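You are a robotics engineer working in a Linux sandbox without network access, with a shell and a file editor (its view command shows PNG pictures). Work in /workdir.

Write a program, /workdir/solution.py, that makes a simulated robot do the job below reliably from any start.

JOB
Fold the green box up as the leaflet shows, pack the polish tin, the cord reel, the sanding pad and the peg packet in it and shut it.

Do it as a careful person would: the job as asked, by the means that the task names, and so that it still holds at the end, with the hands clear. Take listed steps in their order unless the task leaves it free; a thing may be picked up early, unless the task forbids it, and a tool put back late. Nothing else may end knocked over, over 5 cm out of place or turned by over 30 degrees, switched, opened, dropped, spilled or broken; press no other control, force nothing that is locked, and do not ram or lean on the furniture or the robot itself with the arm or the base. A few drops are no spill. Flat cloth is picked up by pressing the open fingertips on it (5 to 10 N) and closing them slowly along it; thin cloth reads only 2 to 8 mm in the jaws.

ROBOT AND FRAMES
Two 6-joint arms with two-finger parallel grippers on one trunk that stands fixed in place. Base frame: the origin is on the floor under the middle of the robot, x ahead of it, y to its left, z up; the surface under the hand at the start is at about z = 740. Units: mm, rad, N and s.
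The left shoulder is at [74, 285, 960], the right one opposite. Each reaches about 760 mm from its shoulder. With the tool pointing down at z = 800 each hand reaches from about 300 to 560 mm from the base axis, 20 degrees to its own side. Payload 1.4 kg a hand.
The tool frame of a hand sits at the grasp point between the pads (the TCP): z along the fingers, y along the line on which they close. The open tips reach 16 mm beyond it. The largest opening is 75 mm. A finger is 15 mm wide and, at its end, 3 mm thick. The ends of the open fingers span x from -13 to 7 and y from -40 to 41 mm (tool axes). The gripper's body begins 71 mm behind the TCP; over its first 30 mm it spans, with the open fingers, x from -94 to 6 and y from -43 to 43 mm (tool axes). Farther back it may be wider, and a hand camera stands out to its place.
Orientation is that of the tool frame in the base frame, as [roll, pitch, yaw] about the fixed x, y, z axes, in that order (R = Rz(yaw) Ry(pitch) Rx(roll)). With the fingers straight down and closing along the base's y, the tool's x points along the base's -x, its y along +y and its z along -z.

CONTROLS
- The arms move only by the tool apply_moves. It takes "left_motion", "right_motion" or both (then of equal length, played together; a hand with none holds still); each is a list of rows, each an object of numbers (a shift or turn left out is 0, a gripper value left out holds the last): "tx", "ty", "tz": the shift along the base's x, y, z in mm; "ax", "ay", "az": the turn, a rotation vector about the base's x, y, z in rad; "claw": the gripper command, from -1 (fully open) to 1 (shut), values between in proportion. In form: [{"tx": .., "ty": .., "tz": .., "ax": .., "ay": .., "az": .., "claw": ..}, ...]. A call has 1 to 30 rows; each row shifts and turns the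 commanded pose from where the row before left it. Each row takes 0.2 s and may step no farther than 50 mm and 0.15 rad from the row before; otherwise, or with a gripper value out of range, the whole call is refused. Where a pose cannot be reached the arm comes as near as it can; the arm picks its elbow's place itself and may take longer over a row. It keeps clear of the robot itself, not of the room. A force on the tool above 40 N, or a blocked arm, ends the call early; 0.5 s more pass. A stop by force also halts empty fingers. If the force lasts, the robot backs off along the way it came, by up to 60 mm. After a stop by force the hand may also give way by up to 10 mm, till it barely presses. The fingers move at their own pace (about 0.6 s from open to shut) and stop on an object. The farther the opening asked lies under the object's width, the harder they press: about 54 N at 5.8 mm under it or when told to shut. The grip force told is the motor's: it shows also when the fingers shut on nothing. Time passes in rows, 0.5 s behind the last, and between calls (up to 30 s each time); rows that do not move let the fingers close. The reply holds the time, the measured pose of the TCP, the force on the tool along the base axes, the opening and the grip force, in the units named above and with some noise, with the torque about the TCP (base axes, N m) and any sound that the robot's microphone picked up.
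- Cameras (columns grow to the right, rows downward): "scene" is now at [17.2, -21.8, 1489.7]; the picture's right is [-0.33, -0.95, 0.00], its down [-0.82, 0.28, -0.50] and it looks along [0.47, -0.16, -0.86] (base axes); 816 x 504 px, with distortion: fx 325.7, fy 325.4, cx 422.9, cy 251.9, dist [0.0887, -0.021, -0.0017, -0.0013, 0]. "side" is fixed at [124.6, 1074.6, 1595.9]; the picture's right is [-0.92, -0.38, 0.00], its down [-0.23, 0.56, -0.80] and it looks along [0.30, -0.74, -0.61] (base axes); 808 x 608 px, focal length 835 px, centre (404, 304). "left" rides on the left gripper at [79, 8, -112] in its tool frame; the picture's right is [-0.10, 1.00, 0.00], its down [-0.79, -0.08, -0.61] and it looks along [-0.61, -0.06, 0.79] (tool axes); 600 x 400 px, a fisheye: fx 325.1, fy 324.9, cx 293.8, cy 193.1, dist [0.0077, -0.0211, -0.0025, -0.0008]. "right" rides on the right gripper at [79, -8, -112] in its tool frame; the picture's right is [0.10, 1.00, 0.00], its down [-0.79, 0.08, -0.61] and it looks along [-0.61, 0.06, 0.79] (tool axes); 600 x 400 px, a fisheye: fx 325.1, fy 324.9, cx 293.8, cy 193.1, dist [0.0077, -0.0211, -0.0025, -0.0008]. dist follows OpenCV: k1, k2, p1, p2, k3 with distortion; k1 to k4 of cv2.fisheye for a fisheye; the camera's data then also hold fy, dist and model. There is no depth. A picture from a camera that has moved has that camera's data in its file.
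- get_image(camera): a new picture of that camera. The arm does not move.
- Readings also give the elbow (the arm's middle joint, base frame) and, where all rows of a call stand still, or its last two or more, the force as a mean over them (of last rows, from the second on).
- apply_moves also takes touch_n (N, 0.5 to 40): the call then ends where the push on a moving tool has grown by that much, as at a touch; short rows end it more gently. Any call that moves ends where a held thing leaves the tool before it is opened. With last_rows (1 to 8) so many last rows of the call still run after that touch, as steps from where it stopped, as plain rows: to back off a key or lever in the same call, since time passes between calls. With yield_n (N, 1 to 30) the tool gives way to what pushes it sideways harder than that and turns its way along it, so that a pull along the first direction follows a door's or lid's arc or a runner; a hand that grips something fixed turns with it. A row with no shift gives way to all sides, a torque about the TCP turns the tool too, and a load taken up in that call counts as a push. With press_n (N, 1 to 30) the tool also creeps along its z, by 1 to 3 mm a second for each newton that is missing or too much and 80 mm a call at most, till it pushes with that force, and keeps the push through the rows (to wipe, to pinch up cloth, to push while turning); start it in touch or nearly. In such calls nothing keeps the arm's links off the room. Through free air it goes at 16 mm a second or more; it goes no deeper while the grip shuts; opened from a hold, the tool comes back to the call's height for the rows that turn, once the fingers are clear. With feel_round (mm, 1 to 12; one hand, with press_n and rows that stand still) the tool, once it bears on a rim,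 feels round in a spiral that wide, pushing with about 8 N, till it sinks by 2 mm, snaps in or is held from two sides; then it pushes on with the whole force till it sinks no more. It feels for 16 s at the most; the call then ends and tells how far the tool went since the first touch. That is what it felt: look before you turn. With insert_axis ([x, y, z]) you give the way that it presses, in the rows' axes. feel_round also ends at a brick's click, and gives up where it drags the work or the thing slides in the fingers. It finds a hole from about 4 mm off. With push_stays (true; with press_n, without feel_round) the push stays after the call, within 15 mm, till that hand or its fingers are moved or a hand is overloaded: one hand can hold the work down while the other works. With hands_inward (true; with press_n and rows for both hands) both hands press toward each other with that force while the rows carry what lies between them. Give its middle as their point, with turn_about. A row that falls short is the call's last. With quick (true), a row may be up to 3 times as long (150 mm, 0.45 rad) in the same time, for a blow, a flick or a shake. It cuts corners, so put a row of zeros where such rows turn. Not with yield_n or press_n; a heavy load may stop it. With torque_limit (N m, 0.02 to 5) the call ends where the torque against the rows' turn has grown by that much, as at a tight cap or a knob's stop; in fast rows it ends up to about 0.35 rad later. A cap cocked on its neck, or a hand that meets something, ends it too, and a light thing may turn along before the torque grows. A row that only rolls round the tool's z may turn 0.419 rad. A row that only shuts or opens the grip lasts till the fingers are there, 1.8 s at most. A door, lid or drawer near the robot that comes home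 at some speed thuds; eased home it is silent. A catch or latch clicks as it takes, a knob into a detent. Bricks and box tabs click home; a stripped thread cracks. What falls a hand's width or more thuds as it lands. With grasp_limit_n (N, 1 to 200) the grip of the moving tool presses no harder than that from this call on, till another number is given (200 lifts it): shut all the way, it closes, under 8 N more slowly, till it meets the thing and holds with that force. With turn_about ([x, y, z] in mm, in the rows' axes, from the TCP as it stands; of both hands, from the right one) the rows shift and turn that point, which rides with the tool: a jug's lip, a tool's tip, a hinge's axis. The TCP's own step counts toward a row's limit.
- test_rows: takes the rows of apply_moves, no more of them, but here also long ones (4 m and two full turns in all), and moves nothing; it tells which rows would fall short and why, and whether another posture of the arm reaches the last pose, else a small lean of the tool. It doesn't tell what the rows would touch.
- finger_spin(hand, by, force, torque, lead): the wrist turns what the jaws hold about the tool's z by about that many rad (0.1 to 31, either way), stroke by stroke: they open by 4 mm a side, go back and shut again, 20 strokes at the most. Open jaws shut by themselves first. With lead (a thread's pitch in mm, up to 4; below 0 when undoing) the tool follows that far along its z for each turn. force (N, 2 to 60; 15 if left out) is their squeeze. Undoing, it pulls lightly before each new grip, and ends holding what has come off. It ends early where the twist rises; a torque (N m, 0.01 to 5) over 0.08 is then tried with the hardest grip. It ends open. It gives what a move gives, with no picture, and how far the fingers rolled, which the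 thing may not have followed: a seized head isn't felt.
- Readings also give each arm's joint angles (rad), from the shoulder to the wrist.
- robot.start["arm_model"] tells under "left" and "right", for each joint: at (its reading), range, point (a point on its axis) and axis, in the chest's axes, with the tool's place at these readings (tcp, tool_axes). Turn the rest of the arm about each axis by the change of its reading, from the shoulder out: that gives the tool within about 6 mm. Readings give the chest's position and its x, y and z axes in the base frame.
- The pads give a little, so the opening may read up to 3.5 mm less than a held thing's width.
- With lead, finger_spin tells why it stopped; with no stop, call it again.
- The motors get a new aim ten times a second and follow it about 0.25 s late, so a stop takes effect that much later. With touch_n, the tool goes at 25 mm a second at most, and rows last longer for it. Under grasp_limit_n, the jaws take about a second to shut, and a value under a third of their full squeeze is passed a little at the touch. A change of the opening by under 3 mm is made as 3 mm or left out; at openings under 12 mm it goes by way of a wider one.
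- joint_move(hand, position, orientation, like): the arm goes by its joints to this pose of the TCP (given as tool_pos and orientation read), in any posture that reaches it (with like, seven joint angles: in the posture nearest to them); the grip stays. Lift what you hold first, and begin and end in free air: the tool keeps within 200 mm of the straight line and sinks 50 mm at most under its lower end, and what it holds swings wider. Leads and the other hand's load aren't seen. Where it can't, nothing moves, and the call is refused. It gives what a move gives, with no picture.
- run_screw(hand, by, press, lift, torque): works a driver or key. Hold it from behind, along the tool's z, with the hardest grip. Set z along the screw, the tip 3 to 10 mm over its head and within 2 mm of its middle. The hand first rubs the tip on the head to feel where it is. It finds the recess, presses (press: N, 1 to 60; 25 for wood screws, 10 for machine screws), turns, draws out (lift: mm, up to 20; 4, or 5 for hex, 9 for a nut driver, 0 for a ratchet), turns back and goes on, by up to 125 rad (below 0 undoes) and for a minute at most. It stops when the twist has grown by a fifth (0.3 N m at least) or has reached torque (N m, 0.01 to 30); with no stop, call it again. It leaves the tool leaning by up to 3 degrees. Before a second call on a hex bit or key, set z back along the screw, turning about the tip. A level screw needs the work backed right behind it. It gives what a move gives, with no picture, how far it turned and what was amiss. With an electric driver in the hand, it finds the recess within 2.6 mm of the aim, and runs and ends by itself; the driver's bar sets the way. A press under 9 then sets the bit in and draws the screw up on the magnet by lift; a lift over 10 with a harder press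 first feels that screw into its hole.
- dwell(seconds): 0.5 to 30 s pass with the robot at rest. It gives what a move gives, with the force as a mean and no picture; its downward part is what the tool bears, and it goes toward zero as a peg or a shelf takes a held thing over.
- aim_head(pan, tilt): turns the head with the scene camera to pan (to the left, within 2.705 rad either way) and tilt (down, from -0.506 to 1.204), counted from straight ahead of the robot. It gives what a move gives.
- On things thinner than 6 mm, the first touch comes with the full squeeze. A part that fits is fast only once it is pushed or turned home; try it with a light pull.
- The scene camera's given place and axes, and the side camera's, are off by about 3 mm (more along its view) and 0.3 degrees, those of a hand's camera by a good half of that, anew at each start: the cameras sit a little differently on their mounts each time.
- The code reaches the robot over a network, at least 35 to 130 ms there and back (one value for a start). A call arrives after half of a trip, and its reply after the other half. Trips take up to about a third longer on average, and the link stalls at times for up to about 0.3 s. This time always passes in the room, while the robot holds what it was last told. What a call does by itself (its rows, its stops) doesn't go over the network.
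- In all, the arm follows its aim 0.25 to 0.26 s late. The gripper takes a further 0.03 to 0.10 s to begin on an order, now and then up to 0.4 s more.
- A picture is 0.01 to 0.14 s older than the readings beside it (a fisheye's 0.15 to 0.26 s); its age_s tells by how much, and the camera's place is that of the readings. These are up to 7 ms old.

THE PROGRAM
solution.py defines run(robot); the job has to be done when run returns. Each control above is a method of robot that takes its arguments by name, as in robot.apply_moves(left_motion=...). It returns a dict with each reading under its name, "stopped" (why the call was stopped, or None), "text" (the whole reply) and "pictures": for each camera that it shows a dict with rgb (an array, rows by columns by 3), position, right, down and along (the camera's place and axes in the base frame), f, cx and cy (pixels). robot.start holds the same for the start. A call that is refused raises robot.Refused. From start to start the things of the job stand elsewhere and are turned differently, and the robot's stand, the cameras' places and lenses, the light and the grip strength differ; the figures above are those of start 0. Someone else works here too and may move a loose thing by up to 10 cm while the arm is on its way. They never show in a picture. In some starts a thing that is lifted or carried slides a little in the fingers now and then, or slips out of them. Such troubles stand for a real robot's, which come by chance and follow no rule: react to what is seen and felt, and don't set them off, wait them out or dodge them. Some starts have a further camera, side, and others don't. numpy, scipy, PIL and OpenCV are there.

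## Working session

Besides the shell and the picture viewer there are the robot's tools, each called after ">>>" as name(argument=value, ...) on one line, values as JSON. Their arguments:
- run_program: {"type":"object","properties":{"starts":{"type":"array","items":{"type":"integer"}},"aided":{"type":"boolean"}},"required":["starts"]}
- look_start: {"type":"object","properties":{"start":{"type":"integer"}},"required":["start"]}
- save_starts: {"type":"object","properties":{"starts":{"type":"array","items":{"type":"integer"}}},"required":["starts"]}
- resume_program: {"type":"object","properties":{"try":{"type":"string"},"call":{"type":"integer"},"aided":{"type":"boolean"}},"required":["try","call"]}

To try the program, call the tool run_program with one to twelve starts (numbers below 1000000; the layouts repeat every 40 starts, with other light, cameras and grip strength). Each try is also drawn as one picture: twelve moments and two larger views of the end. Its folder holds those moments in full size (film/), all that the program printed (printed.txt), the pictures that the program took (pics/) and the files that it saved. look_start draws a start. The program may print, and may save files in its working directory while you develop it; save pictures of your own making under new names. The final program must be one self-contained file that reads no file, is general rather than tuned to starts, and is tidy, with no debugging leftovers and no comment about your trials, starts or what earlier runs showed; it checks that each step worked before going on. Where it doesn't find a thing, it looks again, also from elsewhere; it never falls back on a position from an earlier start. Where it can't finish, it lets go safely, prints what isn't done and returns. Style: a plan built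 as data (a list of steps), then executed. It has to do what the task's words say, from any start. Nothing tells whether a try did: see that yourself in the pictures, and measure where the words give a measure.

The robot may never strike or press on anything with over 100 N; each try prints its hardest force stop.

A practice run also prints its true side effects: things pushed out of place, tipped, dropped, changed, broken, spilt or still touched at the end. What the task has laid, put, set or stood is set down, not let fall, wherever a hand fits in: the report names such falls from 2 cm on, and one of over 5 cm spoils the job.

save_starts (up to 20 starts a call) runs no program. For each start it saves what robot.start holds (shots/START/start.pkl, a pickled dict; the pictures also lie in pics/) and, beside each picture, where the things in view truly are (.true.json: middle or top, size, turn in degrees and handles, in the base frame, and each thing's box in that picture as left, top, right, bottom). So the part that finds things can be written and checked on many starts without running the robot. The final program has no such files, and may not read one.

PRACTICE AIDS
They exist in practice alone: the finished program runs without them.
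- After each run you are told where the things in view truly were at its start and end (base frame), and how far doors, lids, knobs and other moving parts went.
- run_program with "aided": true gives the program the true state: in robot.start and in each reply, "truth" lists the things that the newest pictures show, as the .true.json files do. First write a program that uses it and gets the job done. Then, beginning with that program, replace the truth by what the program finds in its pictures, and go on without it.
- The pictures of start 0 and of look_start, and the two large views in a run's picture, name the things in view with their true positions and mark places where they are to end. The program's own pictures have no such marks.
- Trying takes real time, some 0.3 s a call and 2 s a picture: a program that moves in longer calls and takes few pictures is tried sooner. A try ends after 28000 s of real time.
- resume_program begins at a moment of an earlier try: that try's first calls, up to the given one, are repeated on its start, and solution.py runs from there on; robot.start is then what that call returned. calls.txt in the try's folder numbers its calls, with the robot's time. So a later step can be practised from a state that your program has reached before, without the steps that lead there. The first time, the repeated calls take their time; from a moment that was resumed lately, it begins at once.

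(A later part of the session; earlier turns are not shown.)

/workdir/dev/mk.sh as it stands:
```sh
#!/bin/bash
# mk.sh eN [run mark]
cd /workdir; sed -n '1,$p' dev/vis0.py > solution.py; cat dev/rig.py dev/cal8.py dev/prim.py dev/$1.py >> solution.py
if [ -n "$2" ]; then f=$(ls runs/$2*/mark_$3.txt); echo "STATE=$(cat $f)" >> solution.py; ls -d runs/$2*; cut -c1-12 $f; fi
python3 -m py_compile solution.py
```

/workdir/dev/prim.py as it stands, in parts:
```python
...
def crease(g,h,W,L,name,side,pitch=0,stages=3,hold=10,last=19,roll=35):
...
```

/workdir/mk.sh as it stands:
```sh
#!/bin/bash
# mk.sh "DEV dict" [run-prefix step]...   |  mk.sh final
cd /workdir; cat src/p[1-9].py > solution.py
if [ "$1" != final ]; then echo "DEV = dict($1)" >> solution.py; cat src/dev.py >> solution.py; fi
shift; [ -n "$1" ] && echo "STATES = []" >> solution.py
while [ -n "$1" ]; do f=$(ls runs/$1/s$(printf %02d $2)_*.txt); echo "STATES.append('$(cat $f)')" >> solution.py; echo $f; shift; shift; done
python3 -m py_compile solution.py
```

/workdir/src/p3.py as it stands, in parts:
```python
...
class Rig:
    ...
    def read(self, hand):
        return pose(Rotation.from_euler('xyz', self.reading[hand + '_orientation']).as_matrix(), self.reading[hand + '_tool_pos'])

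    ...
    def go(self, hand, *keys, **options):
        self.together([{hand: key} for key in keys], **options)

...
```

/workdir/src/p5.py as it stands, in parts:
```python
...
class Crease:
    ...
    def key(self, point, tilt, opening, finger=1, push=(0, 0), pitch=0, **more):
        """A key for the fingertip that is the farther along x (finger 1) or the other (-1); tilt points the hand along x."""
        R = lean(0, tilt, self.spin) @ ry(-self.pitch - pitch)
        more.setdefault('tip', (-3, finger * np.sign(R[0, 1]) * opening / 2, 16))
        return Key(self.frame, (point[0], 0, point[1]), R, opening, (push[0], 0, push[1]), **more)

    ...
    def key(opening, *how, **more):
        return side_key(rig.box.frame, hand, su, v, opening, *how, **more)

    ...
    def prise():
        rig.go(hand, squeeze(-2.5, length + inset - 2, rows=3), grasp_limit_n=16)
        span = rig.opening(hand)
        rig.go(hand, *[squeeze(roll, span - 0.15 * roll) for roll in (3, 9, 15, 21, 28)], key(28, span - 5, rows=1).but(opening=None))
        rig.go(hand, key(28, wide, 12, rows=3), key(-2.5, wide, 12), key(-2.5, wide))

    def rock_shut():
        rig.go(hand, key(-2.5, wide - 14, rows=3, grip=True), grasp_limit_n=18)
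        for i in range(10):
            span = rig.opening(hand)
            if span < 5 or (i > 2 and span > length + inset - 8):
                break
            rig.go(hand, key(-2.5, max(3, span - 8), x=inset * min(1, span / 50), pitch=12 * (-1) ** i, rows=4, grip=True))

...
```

```bash
cd /workdir; cat src/p4.py
```

```text
# ---------------------------------------------------------------- getting ready

def survey(rig):
    """Find the blank, the bench's edge and what else stands there."""
    rig.park(*HANDS)
    for pan, tilt in ((0, 1.0), (0.4, 0.9), (-0.4, 0.9)):
        rig.call('aim_head', pan=pan, tilt=tilt)
        view = rig.look('scene')
        fits = [rig.follow([view], search_box(view, rig.box, np.arange(start, start + 180, 6))[1]) for start in (-90, 90)]
        box, share = max(fits, key=lambda fit: fit[1])
        if share > 0.6:
            rig.box, rig.colours['scene'] = box.but({'yaw': wrap(box['yaw'])}), list(bench_colours(view, box))
            rig.bench = Bench(view, rig.colour('scene'), box)
            return
    raise Trouble('the blank is not found')


def viewpoints(rig, hand, count):
    """Postures, as unlike each other as can be, in which a hand's camera has a good view of the blank."""
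    arm, chance, found = rig.arms[hand], np.random.default_rng(len(rig.sightings)), []
    for u, v, far, toward, tilt, spin in chance.uniform((-60, -120, 170, -180, 0, -110), (60, 260, 340, 180, 40, 110), (2500, 6)):
        R = lean(toward, tilt, spin)
        along = R @ arm.mount[:3, 2]
        key = Key(np.eye(4), at(rig.box.frame, (u, v, 0)) - far * along + R @ (TIP - arm.mount[:3, 3]), R, 75)
        wrist = at(key.pose, (-44, 0, -166))
        if along[2] < -0.6 and 70 < key.p[2] - TABLE < 150 and min(key.p[0], wrist[0]) > 250 and \
                wrist[1] * np.sign(SHOULDER[hand][1]) > -130 and rig.fits(hand, key, 12):
            found.append((arm.joints(key.pose), key))
    chosen = found[:1]
    while len(chosen) < min(count, len(found)):
        chosen.append(max(found, key=lambda view: min(norm(view[0] - q) for q, _ in chosen)))
    return [key for _, key in sorted(chosen, key=lambda view: view[0][5])]


def calibrate(rig, count):
    """Learn the errors of the arms and the head by looking at the flat blank, whose shape is known."""
    rig.park(*HANDS)
    rig.track()
    known, views = len(rig.sightings), [('scene', rig.look('scene'))]
    rig.placements.append(rig.box)
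    rig.sight(*views[0])
    for hand in HANDS:
        for key in viewpoints(rig, hand, count):
            if rig.allowed(hand, key):
                rig.go(hand, key, key.but(rows=2), step=40)
                views.append((hand, rig.look(hand)))
                rough = sum(sighting[0] == hand for sighting in rig.sightings) < 4
                if rig.sight(*views[-1], rough) and rough:
                    rig.adjust()
        rig.park(hand)
    for _ in range(2):
        rig.box = rig.placements[-1] = rig.adjust()
        del rig.sightings[known:]
        for view in views:
            rig.sight(*view)
    box = rig.adjust()
    rig.track()
    if norm(apart(rig.box.frame, box.frame)) > 6:
        del rig.sightings[known:]
        raise Trouble('the blank has moved')
    if min(sum(sighting[0] == hand for sighting in rig.sightings) for hand in HANDS) < count * 0.6:
        raise Trouble('too few views of the blank')


# ---------------------------------------------------------------- moving the box

WORK_Y = 10
INWARD = {LEFT: -90, RIGHT: 90}
HEEL = (5, 0, 16)
PRESS_POINTS = ((0, -165), (0, -50), (0, 50), (0, 170), (0, 265))


def work_x(rig, overhang=0):
    """Where the box is best worked on; further in if the fingers need the bench so far before its middle."""
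    edge = rig.bench.edge(WORK_Y)
    return max(np.clip(edge + 160, 368, 385), edge + 97, edge + overhang)


def route(rig, x):
    """Places by which the box can be slid to its work place, clear of what stands there and safely on the bench."""
    box, middle = rig.box, vec(0, 60, 0)
    X, Y = np.meshgrid(np.arange(200, 661, 15.), np.arange(-100, 501, 15.), indexing='ij')
    grid = np.stack([X, Y, 0 * X], -1)
    rim = box.but({'x': 0, 'y': 0, 'yaw': 0}).place(RIM_PANEL, RIM_POINT)[::8] - middle
    ends = at(box.frame, middle), at(flat(x, WORK_Y), middle)
    options = []
    for turn in (-wrap(box['yaw']), -wrap(box['yaw']) + 360 * np.sign(wrap(box['yaw']))):
        count = int(max(abs(turn) / 10, norm((ends[1] - ends[0])[:2]) / 25)) + 1
        cost, totals = norm((grid - ends[0])[..., :2], axis=-1) ** 2, []
        for t in np.linspace(0, 1, count + 1)[1:]:
            points = grid[:, :, None] + rim @ rz(box['yaw'] + t * turn).T
            faults = (25 - rig.bench.clearance(points).min(-1), rig.bench.edge(Y) + 85 - X, 130 - points[..., 0].min(-1))
            totals.append(cost)
            cost = minimum_filter(cost, 5) + sum(np.maximum(fault, 0) ** 2 for fault in faults) + 30 + \
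                norm((grid - ends[0] - t * (ends[1] - ends[0]))[..., :2], axis=-1) ** 2 / 100
        spots = [ends[1]]
        for total in totals[:0:-1]:
            near = np.abs(grid - spots[-1])[..., :2].max(-1) < 38
            spots.append(grid[near][total[near].argmin()])
        yaws = box['yaw'] + turn * np.linspace(0, 1, count + 1)[1:]
        frames = [BENCH @ flat(*spot[:2], yaw) @ flat(*-middle[:2]) for spot, yaw in zip(spots[::-1], yaws)]
        options.append((cost[norm((grid - ends[1])[..., :2], axis=-1) < 12].min(), [box.frame] + frames))
    return min(options, key=lambda option: option[0])[1]


def presses(rig, hand, frames):
    """Ways for a hand to press on the box: for each, its keys along the route as far as it can follow."""
    ways = []
    for (u, v), spin, tilt in product(PRESS_POINTS, range(0, 360, 30), (0, 25)):
        keys = []
        for frame in frames:
            key = Key(frame, (u, v, 2 * HALF), lean(spin, tilt, spin), 40, tip=(-3 + tilt / 3, 0, 16))
            if key.p[0] < max(rig.bench.edge(key.p[1]) + 40, 260 + 2 * tilt) or not rig.fits(hand, key, 10):
                break
            keys.append(key)
        if len(keys) > 1:
            ways.append(keys)
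    return ways


def gap(rig, left, right):
    a, b = (rig.arms[hand].balls(rig.arms[hand].joints(key.pose), 40) for hand, key in zip(HANDS, (left, right)))
    return (norm(a[:, None, :3] - b[:, :3], axis=-1) - a[:, None, 3] - b[:, 3]).min()


def choose_stroke(rig, frames):
    """Two hands steer the box best; one will do where the other does not reach."""
    ways = {hand: presses(rig, hand, frames) for hand in HANDS}

    def ease(hand, keys):
        return min(room(rig.arms[hand].joints(key.pose)) for key in (keys[0], keys[-1])) / 100 - (1 + keys[0].R[2, 2]) * 2

    for hand in HANDS:
        ways[hand] = [(len(keys) + ease(hand, keys), keys) for keys in ways[hand]]
    choices = [(0.5 * score, {hand: keys}) for hand in HANDS for score, keys in ways[hand]]
    for (a, left), (b, right) in product(*ways.values()):
        if norm(left[0].p - right[0].p) > 200:
            choices.append((min(a, b) + 0.1 * max(a, b), {LEFT: left, RIGHT: right}))
    for _, choice in sorted(choices, key=lambda choice: -choice[0]):
        stages = [dict(zip(choice, keys)) for keys in zip(*choice.values())]
        if len(choice) == 1 or all(gap(rig, *stage.values()) > 15 for stage in (stages[0], stages[len(stages) // 2], stages[-1])):
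            return stages
    raise Trouble('the box is out of reach')


def slide(rig, stages, force):
    """Press the fingertips on something and draw it along the keys, till they have truly got to the last."""
    down = vec(0, 0, -force)

    def pushing(stage, toward):
        ways = {hand: toward[hand].p - key.p for hand, key in stage.items()}
        return {hand: key.but(push=down + 0.5 * force * ways[hand] / (norm(ways[hand]) + 3), rows=2)
                for hand, key in stage.items()}

    for hand, key in stages[0].items():
        rig.hover(hand, key, key.p[2] - TABLE + 75)
    rig.together([{hand: key.but(vec(0, 0, 6)) for hand, key in stages[0].items()}, pushing(stages[0], stages[0])])
    pulled = [pushing(*pair) for pair in zip(stages, stages[1:])]
    last = {hand: key.but(push=pulled[-1][hand].push) for hand, key in stages[-1].items()}
    rig.together(pulled + [last], step=12)
    for _ in range(5):
        misses = {hand: rig.miss(hand, key) * (1, 1, 0) for hand, key in stages[-1].items()}
        if max(map(norm, misses.values())) < 4:
            break
        last = {hand: key.but(misses[hand] * min(1, 15 / norm(misses[hand])), rows=3) for hand, key in last.items()}
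        rig.together([last])
    rig.together([{hand: key.but(push=down, rows=3) for hand, key in stages[-1].items()}])
    for hand in stages[0]:
        rig.lift(hand)


def facing(hand, tilt):
    """The turn of a hand that reaches in from its own side."""
    return lean(INWARD[hand], tilt, INWARD[hand])


def side_key(frame, hand, su, v, opening, angle=90, push=0, **more):
    """A key for the fingers astride a standing side, near its crease."""
    point = (su * (86.5 + 8 * cos(angle)), v, HALF + 8 * sin(angle))
    return Key(frame, point, ry(su * (90 - angle)) @ facing(hand, 30), opening, (0, 0, -push), HEEL, **more)


def take_side(rig, hand, su, v):
    def key(opening, **more):
        return side_key(rig.box.frame, hand, su, v, opening, **more)

    rig.hover(hand, key(58), 100)
    rig.go(hand, key(58), key(16, rows=4), key(3, rows=5, grip=True), grasp_limit_n=200)
    if not 1 < rig.opening(hand) < 5:
        raise Trouble('the side is not in the fingers')


def tow(rig, frame):
    """Take the box by a standing side and bring it to another place."""
    def ease(way):
        return min(room(rig.arms[way[0]].joints(side_key(T, *way, 3).over(z).pose)) for T in (rig.box.frame, frame) for z in (9, 100))

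    way = max(((hand, su, np.sign(SHOULDER[hand][1]) * 20) for hand in HANDS for su in SIDE if rig.box[SIDE[su]] > 45), key=ease)
    hand = way[0]
    rig.park(*[other for other in HANDS if other != hand])
    take_side(rig, *way)
    bias = rig.servo(hand, [side_key(frame, *way, 3, rows=5, grip=True)], mask=np.diag([1, 1, 0]), step=12)
    rig.go(hand, *[key.but(bias) for key in (side_key(frame, *way, 50, rows=5), side_key(frame, *way, 50).over(100))])
    return frame


def drag(rig, x):
    """Slide the flat blank along its route, as far as one stroke goes."""
    frames = route(rig, x)
    stages = choose_stroke(rig, frames)
    rig.park(*[hand for hand in HANDS if hand not in stages[0]])
    slide(rig, stages, 6)
    return frames[len(stages) - 1]


def place_box(rig, overhang=0):
    """Bring the box to where both hands can work on it."""
    x = work_x(rig, overhang)
    for _ in range(10):
        if -8 < rig.box['x'] - x < 14 and abs(rig.box['y'] - WORK_Y) < 20 and abs(wrap(rig.box['yaw'])) < 6:
            return
        end = tow(rig, BENCH @ flat(x, WORK_Y)) if max(rig.box[side] for side in SIDE.values()) > 45 else drag(rig, x + 2)
        rig.expect({'x': end[0, 3], 'y': end[1, 3], 'yaw': np.degrees(np.arctan2(end[1, 0], end[0, 0]))})
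        rig.park(*HANDS)
        rig.track()
    raise Trouble('the box will not go to its place')


# ---------------------------------------------------------------- moving the things

GRASP = (0, 0, 13)


def find_things(rig):
    """Bring the places of the things that are not packed up to date; missing ones are looked for by the hand's camera too."""
    rig.park(*HANDS)
    view = rig.look('scene')
    places = {name: rig.spot(name, 'scene', view, (140, 840), (-600, 500)) for name in THINGS if name not in rig.packed}
    for x, y in product((300, 480), (-420, -220, -20)):
        missing = [name for name, place in places.items() if place is None]
        key = Key(BENCH, (x, y, 140), lean(0, 10 if x < 400 else 25), 75)
        if missing and rig.fits(RIGHT, key):
            rig.go(RIGHT, key, key.but(rows=2), step=40)
            view = rig.look(RIGHT)
            places.update({name: rig.spot(name, RIGHT, view, (x - 120, x + 360), (y - 220, y + 220)) for name in missing})
    rig.things = {name: place for name, place in places.items() if place is not None}


def outline_gap(points, name, place):
    """How near some points come to a thing."""
    hull = footprint(name, *place)[:, :2].astype(np.float32)
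    return -max(cv2.pointPolygonTest(hull, (float(x), float(y)), True) for x, y, *_ in points)


def fingers_free(rig, name, key):
    """Whether the open fingers come down clear of the other things and of the box."""
    points = at(key.pose, [(x, side * (key.opening / 2 + y), 8) for x in (-22, -5, 10) for side in (-1, 1) for y in (0, 8)])
    above = points + (0, 0, 300)
    return np.isinf(rig.box.hit(above.mean(0), points)).all() and \
        all(outline_gap(points, other, place) > 5 for other, place in rig.things.items() if other != name)


def find_grasp(rig, name, goals, tilts):
    """Keys to take a thing where it stands and to set it down at the first goal (a frame) that can be served."""
    x, y, yaw = rig.things[name]
    spins = sorted(range(-120, 121, 20) if is_round(name) else wrap(yaw, 180) + vec(-180, 0, 180), key=abs)
    for tilt, opening, spin in product(tilts, (75, THINGS[name][1] + 16), spins):
        take = Key(BENCH, (x, y, 8), lean(spin, tilt, spin), opening, tip=GRASP)
        if rig.fits(RIGHT, take) and rig.fits(RIGHT, take.over(85)) and fingers_free(rig, name, take):
            leaves = (Key(goal, (0, 0, 8), lean(0, tilt), tip=GRASP) for goal in goals)
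            leave = next((key for key in leaves if rig.fits(RIGHT, key) and rig.fits(RIGHT, key.over(85))), None)
            if leave and rig.allowed(RIGHT, take.over(85), take, leave.over(85), leave):
                return take, leave
    return None


def carry(rig, name, grasp, height):
    """Take a thing, after a last look at it, and set it down."""
    (take, leave), (x, y, yaw), width = grasp, rig.things[name], THINGS[name][1]
    rig.hover(RIGHT, take, 75)
    place = rig.spot(name, RIGHT, rig.look(RIGHT), (x - 110, x + 110), (y - 110, y + 110))
    if place is None:
        raise Trouble(f'the {name} is not where it was')
    shift, turn = vec(*place[:2] - (x, y), 0), 0 if is_round(name) else wrap(place[2] - yaw, 180)
    if norm(shift) > 15 or abs(turn) > 18:
        raise Trouble(f'the {name} has moved')
    take = take.but(shift, R=rz(turn / 2) @ take.R)
    rig.go(RIGHT, take.over(40), take.but(rows=3))
    rig.servo(RIGHT, [take])
    rig.go(RIGHT, rig.last[RIGHT].but(grip=True, rows=6), grasp_limit_n=15)
    if not width - 8 < rig.opening(RIGHT) < width + 4:
        raise Trouble(f'the {name} is not in the fingers')
    leave = leave.but(grip=True)
    rig.go(RIGHT, take.over(height, grip=True), leave.over(height), retries=0)
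    rig.sync(RIGHT)
    rig.go(RIGHT, leave.but(vec(0, 0, 10)), leave.but(push=vec(0, 0, -1.5), rows=3), retries=0)
    rig.go(RIGHT, leave.but(grip=False, opening=rig.opening(RIGHT) + 11, rows=4), leave.over(110, grip=False))


def draw_nearer(rig, name):
    """Slide a thing that is too far to grasp toward the arm, by a fingertip on its top."""
    x, y, _ = rig.things[name]
    start = vec(x, y, THINGS[name][2])
    toward = np.degrees(np.arctan2(y - SHOULDER[RIGHT][1], x - SHOULDER[RIGHT][0]))
    for tilt, length, turn in product((35, 45, 55), (130, 90, 50), (0, 25, -25, 50, -50, 75, -75)):
        points = start - np.linspace(0, length, 5)[:, None] * (cos(toward + turn), sin(toward + turn), 0)
        keys = [Key(BENCH, point, lean(toward, tilt, toward - 90 * np.sign(toward)), 0) for point in points]
        free = all(outline_gap(points[1:], other, place) > 50 for other, place in rig.things.items() if other != name)
        if free and box_gap(points[1:], [rig.box.frame]) > 45 and all(rig.fits(RIGHT, key) for key in keys + [keys[0].over(95)]):
            return slide(rig, [{RIGHT: key} for key in keys], 7)
    raise Trouble(f'the {name} is out of reach')


def box_gap(points, frames):
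    """How near some points come to the flat blank at any of these places."""
    rim = np.concatenate([at(frame, RIM_POINT[::4]) for frame in frames])
    return norm(np.asarray(points)[:, None, :2] - rim[:, :2], axis=-1).min()


def in_the_way(rig, points, frames):
    """Whether some points lie where the box is to pass, or where the hands work round it."""
    x, y = np.asarray(points).T[:2]
    return box_gap(points, frames) < 30 or \
        ((x > work_x(rig) - 175) & (x < work_x(rig, 156) + 185) & (y > WORK_Y - 310)).any()


def set_aside(rig, name, frames):
    """Move a thing to a free spot out of the way, where it can be taken well."""
    x, y, _ = rig.things[name]
    spots = [(sx, sy) for sx in range(340, 620, 15) for sy in range(-470, -300, 15)
             if sx > rig.bench.edge(sy) + 55 and rig.bench.clearance((sx, sy)) > 75
             and all(outline_gap([(sx, sy)], other, place) > 58 for other, place in rig.things.items() if other != name)
             and not in_the_way(rig, footprint(name, sx, sy, 0), frames)]
    spots.sort(key=lambda spot: np.hypot(spot[0] - x, 0.5 * (spot[1] - y)) + abs(spot[0] - 440))
    grasp = find_grasp(rig, name, [BENCH @ flat(*spot) for spot in spots], (10, 22, 0, -15, 33))
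    if grasp:
        carry(rig, name, grasp, 45)
    else:
        draw_nearer(rig, name)


def clear_way(rig):
    """Set the things aside that lie where the box is to be worked on."""
    frames = route(rig, work_x(rig, 156))
    for _ in range(10):
        find_things(rig)
        names = [name for name, place in rig.things.items() if in_the_way(rig, footprint(name, *place), frames)]
        if not names:
            return
        set_aside(rig, min(names, key=lambda name: norm(rig.things[name][:2] - SHOULDER[RIGHT][:2])), frames)
    raise Trouble('the things are still in the way')
```

```bash
cd /workdir; cat src/p5.py; cat lg.sh; cat tmp/lib.py
```

```text
# ---------------------------------------------------------------- ways of folding

class Crease:
    """Keys in the plane square to a crease: x runs from the crease over the panel that stays, and z up."""

    def __init__(self, box, u, v, yaw, spin, pitch=0):
        self.frame, self.spin, self.pitch = box.frame @ flat(u, v, yaw), wrap(spin - yaw), pitch
        self.plane = self.frame[:3, :3] @ np.diag([1., 0, 1]) @ self.frame[:3, :3].T

    def key(self, point, tilt, opening, finger=1, push=(0, 0), pitch=0, **more):
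        """A key for the fingertip that is the farther along x (finger 1) or the other (-1); tilt points the hand along x."""
        R = lean(0, tilt, self.spin) @ ry(-self.pitch - pitch)
        more.setdefault('tip', (-3, finger * np.sign(R[0, 1]) * opening / 2, 16))
        return Key(self.frame, (point[0], 0, point[1]), R, opening, (push[0], 0, push[1]), **more)

    def peg(self, outer, inner, **more):
        """A key that puts the two fingertips at two points."""
        dx, dz = np.subtract(inner, outer)
        return self.key(outer, np.degrees(np.arctan2(dz, dx)), np.hypot(dx, dz), -1, **more)

    def suit(self, rig, hand, inset):
        """Lean the hand along the crease as little as lets it raise a flap there."""
        for self.pitch in (0, 8, 16, 22, 28):
            keys = [self.key((x, z), -roll, opening, push=(0, -press), pitch=pitch) for x, z, roll, opening, press, pitch in
                    ((inset, 75, 0, 75, 0, 0), (inset, 3, 28, 75, 20, 0), (inset, 3, 0, 60, 20, -12), (0, 4, 35, 3, 8, 0))]
            if all(room(rig.aim(hand, key)) > 16 for key in keys):
                return

    def centre_on(self, rig, hand):
        """Shift the plane's origin to the card that the hand has pinched."""
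        key = rig.last[hand]
        x, y, _ = at(inv(self.frame), key.p - rig.miss(hand, key))
        self.frame = self.frame @ flat(x, y)


def stand_by(rig, *hands):
    """Take hands to the ends of the box, from where their cameras see it."""
    for hand in hands:
        rig.lift(hand)
        spin = 0.85 * INWARD[hand]
        key = Key(BENCH, (rig.box['x'] - 40, rig.box['y'] + (390 if hand == LEFT else -250), 130), lean(spin, 10, spin), 75)
        if norm(key.p - rig.last[hand].p) > 15:
            rig.go(hand, key, key.but(rows=2), step=40)


def inspect(rig, *scans):
    stand_by(rig, *HANDS)
    rig.track(*HANDS, scans=scans)


def hold_down(rig, hand, v):
    """Pin the box to the bench with the fingertips."""
    key = Key(rig.box.frame, (0, v, 3), facing(hand, 35), 20, tip=HEEL)
    rig.hover(hand, key, 85)
    rig.go(hand, key.over(10), key.but(rows=2), key.but(push=vec(0, 0, -15), rows=3))


def hold_side(rig, hand, su, angle, v):
    """Pinch a standing side, hold it at an angle and press it on the bench; gives the keys that let it go."""
    def key(opening, *how, **more):
        return side_key(rig.box.frame, hand, su, v, opening, *how, **more)

    take_side(rig, hand, su, v)
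    rig.go(hand, key(3, 90, 15, rows=3, grip=True), key(3, angle, 15, rows=4, grip=True))
    return [key(3, 90, 15, rows=2, grip=True), key(3, rows=3, grip=True), key(40, rows=4), key(40).over(100)]


def pinch_up(rig, hand, crease, length, inset):
    """Raise a flat flap: one fingertip pins the card inside the crease, the other works the flap up from its edge."""
    def key(roll, opening, press=20, x=inset, **more):
        return crease.key((x, 3), -roll, opening, push=(0, -press), **more)

    def squeeze(roll, span, **more):
        return key(roll, span, **more).but(opening=span - 7)

    def prise():
        rig.go(hand, squeeze(-2.5, length + inset - 2, rows=3), grasp_limit_n=16)
        span = rig.opening(hand)
        rig.go(hand, *[squeeze(roll, span - 0.15 * roll) for roll in (3, 9, 15, 21, 28)], key(28, span - 5, rows=1).but(opening=None))
        rig.go(hand, key(28, wide, 12, rows=3), key(-2.5, wide, 12), key(-2.5, wide))

    def rock_shut():
        rig.go(hand, key(-2.5, wide - 14, rows=3, grip=True), grasp_limit_n=18)
        for i in range(10):
            span = rig.opening(hand)
            if span < 5 or (i > 2 and span > length + inset - 8):
                break
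            rig.go(hand, key(-2.5, max(3, span - 8), x=inset * min(1, span / 50), pitch=12 * (-1) ** i, rows=4, grip=True))

    wide = min(75, length + inset + 8)
    crease.suit(rig, hand, inset)
    rig.hover(hand, key(-2.5, wide), 75)
    rig.go(hand, key(-2.5, wide).over(8), key(-2.5, wide, 0, rows=2), key(-2.5, wide, rows=3))
    prise()
    for _ in range(3):
        prise()
        rock_shut()
        if rig.opening(hand) < 15:
            break
    if not 1.2 < rig.opening(hand) < 15:
        raise Trouble('the flap has not come up')
    crease.centre_on(rig, hand)


def break_crease(rig, hand, crease, roll):
    """Bend a pinched flap beyond upright, so that it keeps standing."""
    rig.go(hand, crease.key((0, 3), 0, 2.8, push=(0, -8), rows=3, grip=True), grasp_limit_n=200)
    rig.go(hand, crease.key((0, 4), -roll, 2.8, push=(0, -8), rows=6, grip=True))
    rig.wait(3)
    rig.go(hand, crease.key((0, 4), 0, 2.8, push=(0, -5), rows=4, grip=True))


def raise_flap(rig, hand, name, crease, length, inset):
    """Make a flap that lies flat stand up on its own."""
    pinch_up(rig, hand, crease, length, inset)
    break_crease(rig, hand, crease, 30)
    rig.go(hand, crease.key((0, 3), 0, 40, push=(0, -3), rows=4), crease.key((0, 75), 0, 40))
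    rig.expect({name: 65})


def sweep(rig, hand, crease, tilt, radius, rest, angles, presses=(), brace=0):
    """Push a standing flap far over with the shut fingers, since it springs back by over a third."""
    def key(angle, force=0, off=4.5, **more):
        normal = vec(sin(angle), cos(angle))
        point = vec(-radius * cos(angle), HALF + radius * sin(angle)) - off * normal
        return crease.key((point[0], max(point[1], 7)), brace * ramp(angle, 70, 130), 0, push=force * normal, pitch=tilt, **more)

    def spring(angle):
        return max(0, 220 * np.radians(angle - max(60, 0.58 * angle)) / radius)

    reached, bias = min(40, rest - 24), 0
    rig.hover(hand, key(reached, off=10), 95)
    rig.go(hand, key(reached, off=10))
    for angle in angles:
        keys = [key(a, spring(a)) for a in np.linspace(reached, angle, 5)[1:]]
        bias, reached = rig.servo(hand, keys, bias, passes=1, mask=crease.plane, gain=1, step=8), angle
    for angle, force in presses:
        pressing = key(angle, force, rows=4).but(bias * (1, 1, 0))
        with suppress(Stopped):
            rig.go(hand, pressing, pressing, step=8, retries=0)
    rig.wait(3)
    rig.go(hand, *[key(a, 0.4 * spring(a)) for a in np.linspace(reached + 5 * len(presses) - 5, 58, 6)], key(58).over(95), step=12)


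def swing_ear(rig, hand, name, su, sv, top):
    """Push an ear of a held side in, far enough that it springs back to square."""
    def key(angle, off=7, force=0):
        T = rig.box.but({SIDE[su]: 86, name: angle}).panels()[name]
        point = at(inv(rig.box.frame) @ T, (su * 103.5, sv * 123.3, -off))
        return Key(rig.box.frame, point, facing(hand, 35), 0).but(push=T[:3, 2] * (force, force, 0))

    reached, bias = max(-80, min(rig.box[name] - 36, 60)), 0
    rig.hover(hand, key(reached), 100)
    rig.go(hand, key(reached))
    for angle in (a for a in (40, 100, top - 20, top) if a > reached):
        keys = [key(a, force=1.5) for a in np.linspace(reached, angle, 6)[1:]]
        bias, reached = rig.servo(hand, keys, bias, passes=1 + (angle == top), step=10), angle
    rig.wait(4)
    rig.go(hand, key(120), key(95, 9), key(75, 12), key(75, 12).over(100), step=15)


# ---------------------------------------------------------------- the leaflet's steps

def side_crease(rig, su, v, hand):
    return Crease(rig.box, su * 86.5, v, 90 + 90 * su, INWARD[hand])


def raise_side(rig, su):
    name = SIDE[su]
    inspect(rig, (name, 0, 100))
    if rig.box[name] < 35:
        place_box(rig, 156 if su == NEAR else 0)
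        raise_flap(rig, LEFT, name, side_crease(rig, su, 40, LEFT), 48, 20)
        inspect(rig, (name, 0, 100))
    if rig.box[name] < 35:
        raise Trouble(f'the {name} is not up')


def set_side(rig, su):
    name, ears = SIDE[su], (FRONT_EAR[su], BACK_EAR[su])
    for harder in (0, 3):
        place_box(rig)
        hold_down(rig, LEFT, 58)
        rig.track(RIGHT)
        sweep(rig, RIGHT, side_crease(rig, su, -28, RIGHT), 30, 36, rig.box[name], (100, 118, 132), ((142, 10), (150, 16), (155, 22 + harder)), 18 * (su == FAR))
        rig.expect({name: 94, **dict.fromkeys(ears, -42)})
        inspect(rig, (name, 60, 105), *[(ear, -60, 10) for ear in ears])
        if rig.box[name] > 86:
            return
    raise Trouble(f'the {name} does not stay upright')


def fold_ear(rig, su, sv):
    name, top, least = (BACK_EAR[su], 165, 88) if sv > 0 else (FRONT_EAR[su], 154, 76)
    hand, holder = (LEFT, RIGHT) if sv > 0 else (RIGHT, LEFT)
    for further in (0, 6):
        place_box(rig)
        release = hold_side(rig, holder, su, 85, -30 * sv)
        rig.track(hand)
        swing_ear(rig, hand, name, su, sv, top + further)
        stand_by(rig, hand)
        rig.go(holder, *release)
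        rig.expect({SIDE[su]: 90, name: least + 8})
        inspect(rig, (name, -60, 115))
        if rig.box[name] > least:
            return
    raise Trouble(f'the {name} does not stay in')


def raise_front(rig):
    """Crease the inner wall, and draw the front wall up by it."""
    def key(angle, roll, force=0):
        x, z = 48.1 * vec(-cos(angle), sin(angle)) + 6.8 * vec(-cos(angle + 10), sin(angle + 10))
        return front.key((x + HALF, z + 3.4), -roll, 2.8, push=(force * sin(angle), force * cos(angle)), rows=3, grip=True)

    if rig.box['front wall'] < 18:
        inner = Crease(rig.box, 0, -141.4, 90, 0)
        pinch_up(rig, RIGHT, inner, 47, 21)
        break_crease(rig, RIGHT, inner, 35)
        rig.expect({'inner wall': 84, 'wall top': 6})
        rig.track(LEFT)
        release = hold_side(rig, LEFT, NEAR, 90, 35)
        rig.track()
        front = Crease(rig.box, 0, -86.5, 90, 0)
        rig.go(RIGHT, key(20, 0, 3), key(40, 5, 3), key(60, 12, 3), key(75, 18, 3))
        rig.wait(2)
        rig.go(RIGHT, key(60, 12), key(40, 8), front.key((-26, 39), -8, 30, rows=3), front.key((-16, 105), -8, 30))
        stand_by(rig, RIGHT)
        rig.go(LEFT, *release)
        rig.expect({'front wall': 36, 'inner wall': 56})
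        inspect(rig, ('front wall', 0, 70), ('inner wall', 0, 90))
    if rig.box['front wall'] < 18 or rig.box['inner wall'] < 30:
        raise Trouble('the front wall is not up')


def roll_front(rig):
    """Stand the front wall against the ears and roll the inner wall over them, with the fingers as a peg."""
    release = hold_side(rig, LEFT, NEAR, 90, 35)
    rig.track(RIGHT)
    front = Crease(rig.box, -45, -86.5, 90, 0)
    across = np.eye(3) - np.outer(front.frame[:3, 0], front.frame[:3, 0])
    rig.hover(RIGHT, front.key((-95, 20), 55, 46, -1), 100)
    rig.go(RIGHT, front.key((-85, 20), 55, 46, -1), front.key((-45, 24), 55, 46, -1))
    bias = rig.servo(RIGHT, [front.key((-1, 30), 55, 46, -1, (5, 0))], mask=across, step=8)
    for height, inner, push, pitch in ((30, (30, 56), (5, -3), 5), (28, (32, 42), (4, -4), 12),
                                       (24, (28, 30), (3, -4), 20), (22, (19, 22), (2, -4), 28)):
        bias = rig.servo(RIGHT, [front.peg((-1, height), inner, push=push, pitch=pitch)], bias, mask=across, limit=10, step=8)
    rig.go(RIGHT, front.key((-1, 20), 0, 9, -1, (0, -8), 28, rows=5, grip=True), grasp_limit_n=20)
    rig.go(LEFT, *release)
    rig.expect({'front wall': 91, 'wall top': 57, 'inner wall': 122, FRONT_EAR[NEAR]: 90, FRONT_EAR[FAR]: 90})
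    if not 6 < rig.opening(RIGHT) < 24:
        raise Trouble('the inner wall has not rolled over')


def lock_front(rig):
    """With a fingertip on the floor as a stop for the inner wall, press on the wall's top till the tabs click."""
    def stop(v, z, push=(0, 0, 0), **more):
        return Key(rig.box.frame, (-25, v, z), lean(-90, 42), 0, push, **more)

    def press(z, force=0, rows=4):
        return front.key((9, z), 10, 0, push=(0.1 * force, -force), rows=rows)

    roll_front(rig)
    rig.track()
    front, heard = Crease(rig.box, -45, -86.5, 90, 0), len(rig.sounds)
    rig.go(LEFT, Key(rig.box.frame, (-40, 110, 130), facing(LEFT, 30)), stop(40, 90), stop(-55, 20), step=30)
    rig.sync(LEFT)
    rig.go(LEFT, stop(-65, 10), stop(-76, 10, (0, -3, 0), rows=4), stop(-76, 5, (0, -4, -4), rows=3), stop(-76, 5, (0, -4, -12), rows=3))
    rig.go(RIGHT, *[front.key(point, 0, 20, -1, pitch=28, rows=rows) for point, rows in (((-3, 20), 4), ((-7, 20), 2), ((-7, 70), 1))])
    rig.go(RIGHT, press(70, rows=5))
    rig.sync(RIGHT)
    rig.servo(RIGHT, [press(60, rows=3)])
    for z, force in ((54, 5), (53, 12), (52, 20), (51, 28), (50, 34)):
        if force < 30 or len(rig.sounds) < heard + 2:
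            rig.go(RIGHT, press(z, force))
    rig.go(RIGHT, press(54, rows=5), front.key((-20, 110), 10, 0))
    rig.go(LEFT, stop(-74, 6, rows=3), stop(-40, 40), stop(0, 100))
    rig.expect({'front wall': 90, 'wall top': 90, 'inner wall': 90})
    inspect(rig, ('front wall', 30, 95))
    if len(rig.sounds) < heard + 2 or rig.box['front wall'] < 80:
        raise Trouble('the tabs have not clicked')


def wing_crease(rig, su, v):
    return Crease(rig.box, su * 82, v, 90 + 90 * su, INWARD[LEFT])


def raise_lid_flap(rig, name):
    if rig.box[name] < 35:
        place_box(rig, 146 if name == WING[NEAR] else 0)
        crease = Crease(rig.box, 0, 297.5, -90, 0) if name == 'tuck' else wing_crease(rig, NEAR if name == WING[NEAR] else FAR, 230)
        raise_flap(rig, LEFT, name, crease, 40, 24)
        inspect(rig, (name, 0, 100))
    if rig.box[name] < 35:
        raise Trouble(f'the {name} is not up')


def set_wing(rig, su):
    name = WING[su]
    for top in (164, 171):
        place_box(rig)
        hold_down(rig, RIGHT, 152)
        rig.track(LEFT)
        sweep(rig, LEFT, wing_crease(rig, su, 250), 25, 30, rig.box[name], (top - 60, top - 40, top - 20, top, top, top))
        rig.expect({name: 95})
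        inspect(rig, (name, 60, 115))
        if rig.box[name] > 87:
            return
    raise Trouble(f'the {name} does not stay upright')


# ---------------------------------------------------------------- packing and shutting

PLACES = {'polish tin': (38, -30), 'sanding pad': (32, 36), 'peg packet': (-32, -36), 'cord reel': (-40, 30)}


def pack(rig, name):
    for _ in range(4):
        find_things(rig)
        rig.track()
        if name not in rig.things:
            raise Trouble(f'the {name} is not found')
        grasp = find_grasp(rig, name, [rig.box.frame @ pose(np.eye(3), (*PLACES[name], 2 * HALF))], (20, 26, 15))
        if grasp:
            carry(rig, name, grasp, 74)
            rig.packed.add(name)
            return
        set_aside(rig, name, [rig.box.frame])
    raise Trouble(f'the {name} cannot be taken')


def on_lid(wall, lid, length, off=0):
    """A point of the lid in the back crease's plane, for the slopes of the back wall and the lid."""
    return vec(-48 * cos(wall) - length * cos(lid) - off * sin(lid), HALF + 48 * sin(wall) + length * sin(lid) - off * cos(lid))


def raise_lid(rig):
    """Draw the lid and the back wall up by the tuck, so that a hand can get behind them."""
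    def key(angle, tilt, opening=3, depth=8, dx=0, **more):
        point = on_lid(angle, angle, 163) + depth * vec(sin(tilt), cos(tilt)) + (dx, 0)
        return back.key(point, -tilt, opening, tip=(3, 0, 16), **more)

    back = Crease(rig.box, 15, 86.5, -90, 0, 38)
    rig.hover(LEFT, key(0, 0, 44, dx=-8), 90)
    rig.go(LEFT, key(0, 0, 44, dx=-6), key(0, 0, 14, dx=-2, rows=3), key(0, 0, rows=5, grip=True), grasp_limit_n=200)
    if not 1 < rig.opening(LEFT) < 5:
        raise Trouble('the tuck is not in the fingers')
    rig.go(LEFT, *[key(angle, max(0, 0.88 * angle - 30), grip=True) for angle in (10, 20, 30, 40, 50, 60, 70, 78)], step=15)
    rig.wait(2)
    rig.go(LEFT, key(65, 30, grip=True), key(55, 22, grip=True), key(45, 15, grip=True), key(45, 15, 40, rows=4), key(45, 15, 40, 60), step=15)
    rig.expect({'back wall': 24})


def push_lid_over(rig):
    """From behind, push the back wall upright and the lid over the box, and hold them so."""
    def key(wall, lid, length, tilt, opening, force, **more):
        return back.key(on_lid(wall, lid, length, 3), tilt, opening, push=(force * sin(lid), force * cos(lid)), **more)

    back = Crease(rig.box, 0, 86.5, -90, 0)
    rig.go(LEFT, *[back.key(point, tilt, 0, pitch=25) for point, tilt in (((-230, 250), 20), ((-270, 120), 58), ((-250, 55), 58))], step=30)
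    rig.sync(LEFT)
    rig.go(LEFT, back.key((-170, 55), 58, 0))
    slopes = ((38, 40), (45, 50), (61, 65), (68, 75), (78, 85), (85, 95))
    rig.go(LEFT, *[key(wall, lid, 145, 58, 0, 0.5) for wall, lid in slopes], step=15)
    rig.go(LEFT, key(88, 95, 90, 55, 0, 1), key(90, 95, 55, 55, 0, 1.5), key(90, 95, 55, 55, 60, 1.5, rows=5), step=15)
    pegs = [back.peg((-4, 32), on_lid(90, lid, 55, 1.5), push=(2.5 * sin(lid), 2.5 * cos(lid)), rows=3) for lid in (140, 150, 158)]
    rig.go(LEFT, *[key(90, lid, 55, 55, 60, 2.5, rows=3) for lid in (110, 125)], *pegs, step=8)
    rig.expect({'back wall': 91, 'lid': 65})


def shut_lid(rig):
    def key(x, z, push=(0, 0), opening=30, rows=3):
        return back.key((x, z), -58, opening, push=push, rows=rows)

    back = Crease(rig.box, 0, 86.5, -90, 0)
    rig.hover(RIGHT, back.key((200, 25), -50, 0), 80)
    rig.go(RIGHT, back.key((190, 25), -50, 0), back.key((176, 25), -50, 0, rows=3))
    raise_lid(rig)
    push_lid_over(rig)
    rig.go(RIGHT, back.key((190, 25), -50, 0), key(225, 70, rows=1), key(215, 135, rows=1))
    rig.track(RIGHT, scans=[('lid', 40, 95), ('tuck', 40, 100)])
    back = Crease(rig.box, 0, 86.5, -90, 0)
    rig.go(RIGHT, key(187, 123))
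    rig.sync(RIGHT)
    rig.go(RIGHT, key(170, 102), key(164, 94, (-2, -1)), key(157, 84, (-5, -1)), key(159, 68, (-5, -1)), key(160.5, 56, (-5, -1)), step=8)
    rig.go(RIGHT, key(160, 56, (-3, -3), 23, 4), key(161, 56, (-2, -4), 16, 4), step=8)
    rig.go(RIGHT, key(175, 64, opening=16), key(190, 100, opening=16), back.key((150, 100), -20, 0))
    rig.go(RIGHT, back.key((148, 65), -20, 0), back.key((148, 54), -20, 0, push=(0, -2), rows=3), step=8)
    rig.wait(3)
    rig.go(RIGHT, back.key((160, 120), -20, 0))
    hold = rig.last[LEFT].but(push=np.zeros(3), rows=1)
    rig.go(LEFT, *[hold.but(back.frame[:3, :3] @ step) for step in ((-20, 0, 20), (-50, 0, 70))])
    rig.expect({'back wall': 88, 'lid': 92, 'tuck': 88})
    inspect(rig, ('lid', 40, 100))
    if rig.box['back wall'] + rig.box['lid'] < 174:
        raise Trouble('the lid is not shut')
#!/bin/bash
# lg.sh [run] from to : contact moves only
d=$(ls -d runs/$1* | tail -1)
awk -F'[][]' -v a=${2:-0} -v b=${3:-99999} '$2>=a && $2<=b' $d/moves.txt | awk '{z=$7; gsub(/]/,"",z); if (z+0<'${4:-72}') print}' | sed 's/ push \[0 0 0\]//; s/ at / /; s/  |/|/; s/-0\.0/0/g; s/\.0\b//g'
import sys,pickle,glob,os,base64,zlib,numpy as np
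from PIL import Image
src=''.join(open(f'src/p{i}.py').read() for i in (1,2,3,4,5,9)); exec(src)
np.set_printoptions(precision=1, suppress=True, linewidth=220, formatter={'float': lambda x: f'{x:.1f}', 'int': str})
def unplain(o):
    if isinstance(o, tuple) and len(o) == 2 and isinstance(o[0], str) and o[0].startswith('@'):
        if o[0] == '@Box': return Box(o[1])
        x = object.__new__(globals()[o[0][1:]]); vars(x).update(unplain(o[1])); return x
    if isinstance(o, dict): return {k: unplain(v) for k, v in o.items()}
    if isinstance(o, list): return [unplain(v) for v in o]
    return o
def load_rig(run,step):
    st=pickle.loads(zlib.decompress(base64.b64decode(open(glob.glob(f'runs/{run}/s{step:02d}_*.txt')[0]).read())))
    rig=object.__new__(Rig); vars(rig).update(unplain(st['rig'])); rig.reading=st['reading']; return rig
_c={}
def files(run):
    if run not in _c:
        import json
        idx={}
        for j in glob.glob(f'runs/{run}/pics/*.json'):
            if 'true' in j: continue
            idx.setdefault(j.split('_')[-1][:-5],[]).append(j[:-5]+'.png')
        out={}
        for cam,l in idx.items():
            l.sort(key=lambda f:int(os.path.basename(f).split('_')[0])); vs=sorted(glob.glob(f'runs/{run}/v*_{cam}.pkl'))
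            for v,p in zip(vs[::-1],l[::-1]): out[int(os.path.basename(v)[1:5])]=(v,p,cam)
        _c[run]=dict(sorted(out.items()))
    return _c[run]
def load_view(run,n):
    v,p,cam=files(run)[n]; d=pickle.load(open(v,'rb')); d['picture']['rgb']=np.array(Image.open(p).convert('RGB')); d['cam']=cam; d['file']=p
    return View(d['picture'],d['T'],d['balls']),d
```

```bash
cd /workdir; python3 - <<'E'
import re
s=open('src/p5.py').read()
s=s.replace("def key(roll, opening, press=20, x=inset, **more):","def key(roll, opening, press=18, x=inset, **more):")
s=s.replace("""    for _ in range(3):
        prise()
        rock_shut()""","""    for _ in range(4):
        prise()
        rock_shut()""")
s=s.replace("""    rig.go(hand, crease.key((0, 3), 0, 2.8, push=(0, -8), rows=3, grip=True), grasp_limit_n=200)
""","""    rig.go(hand, crease.key((0, 3), 0, 14, push=(0, -8), rows=4), crease.key((0, 3), 0, 2.8, push=(0, -8), rows=4, grip=True), grasp_limit_n=200)
""")
open('src/p5.py','w').write(s)
E
./mk.sh "save=1,cheat=1,tries=2"; nproc; free -g; df -h . | tail -1
```

```text
2
               total        used        free      shared  buff/cache   available
Mem:               3           0           3           0           0           3
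Swap:              0           0           0
/dev/vda        252G  3.0G   79G   4% /
```

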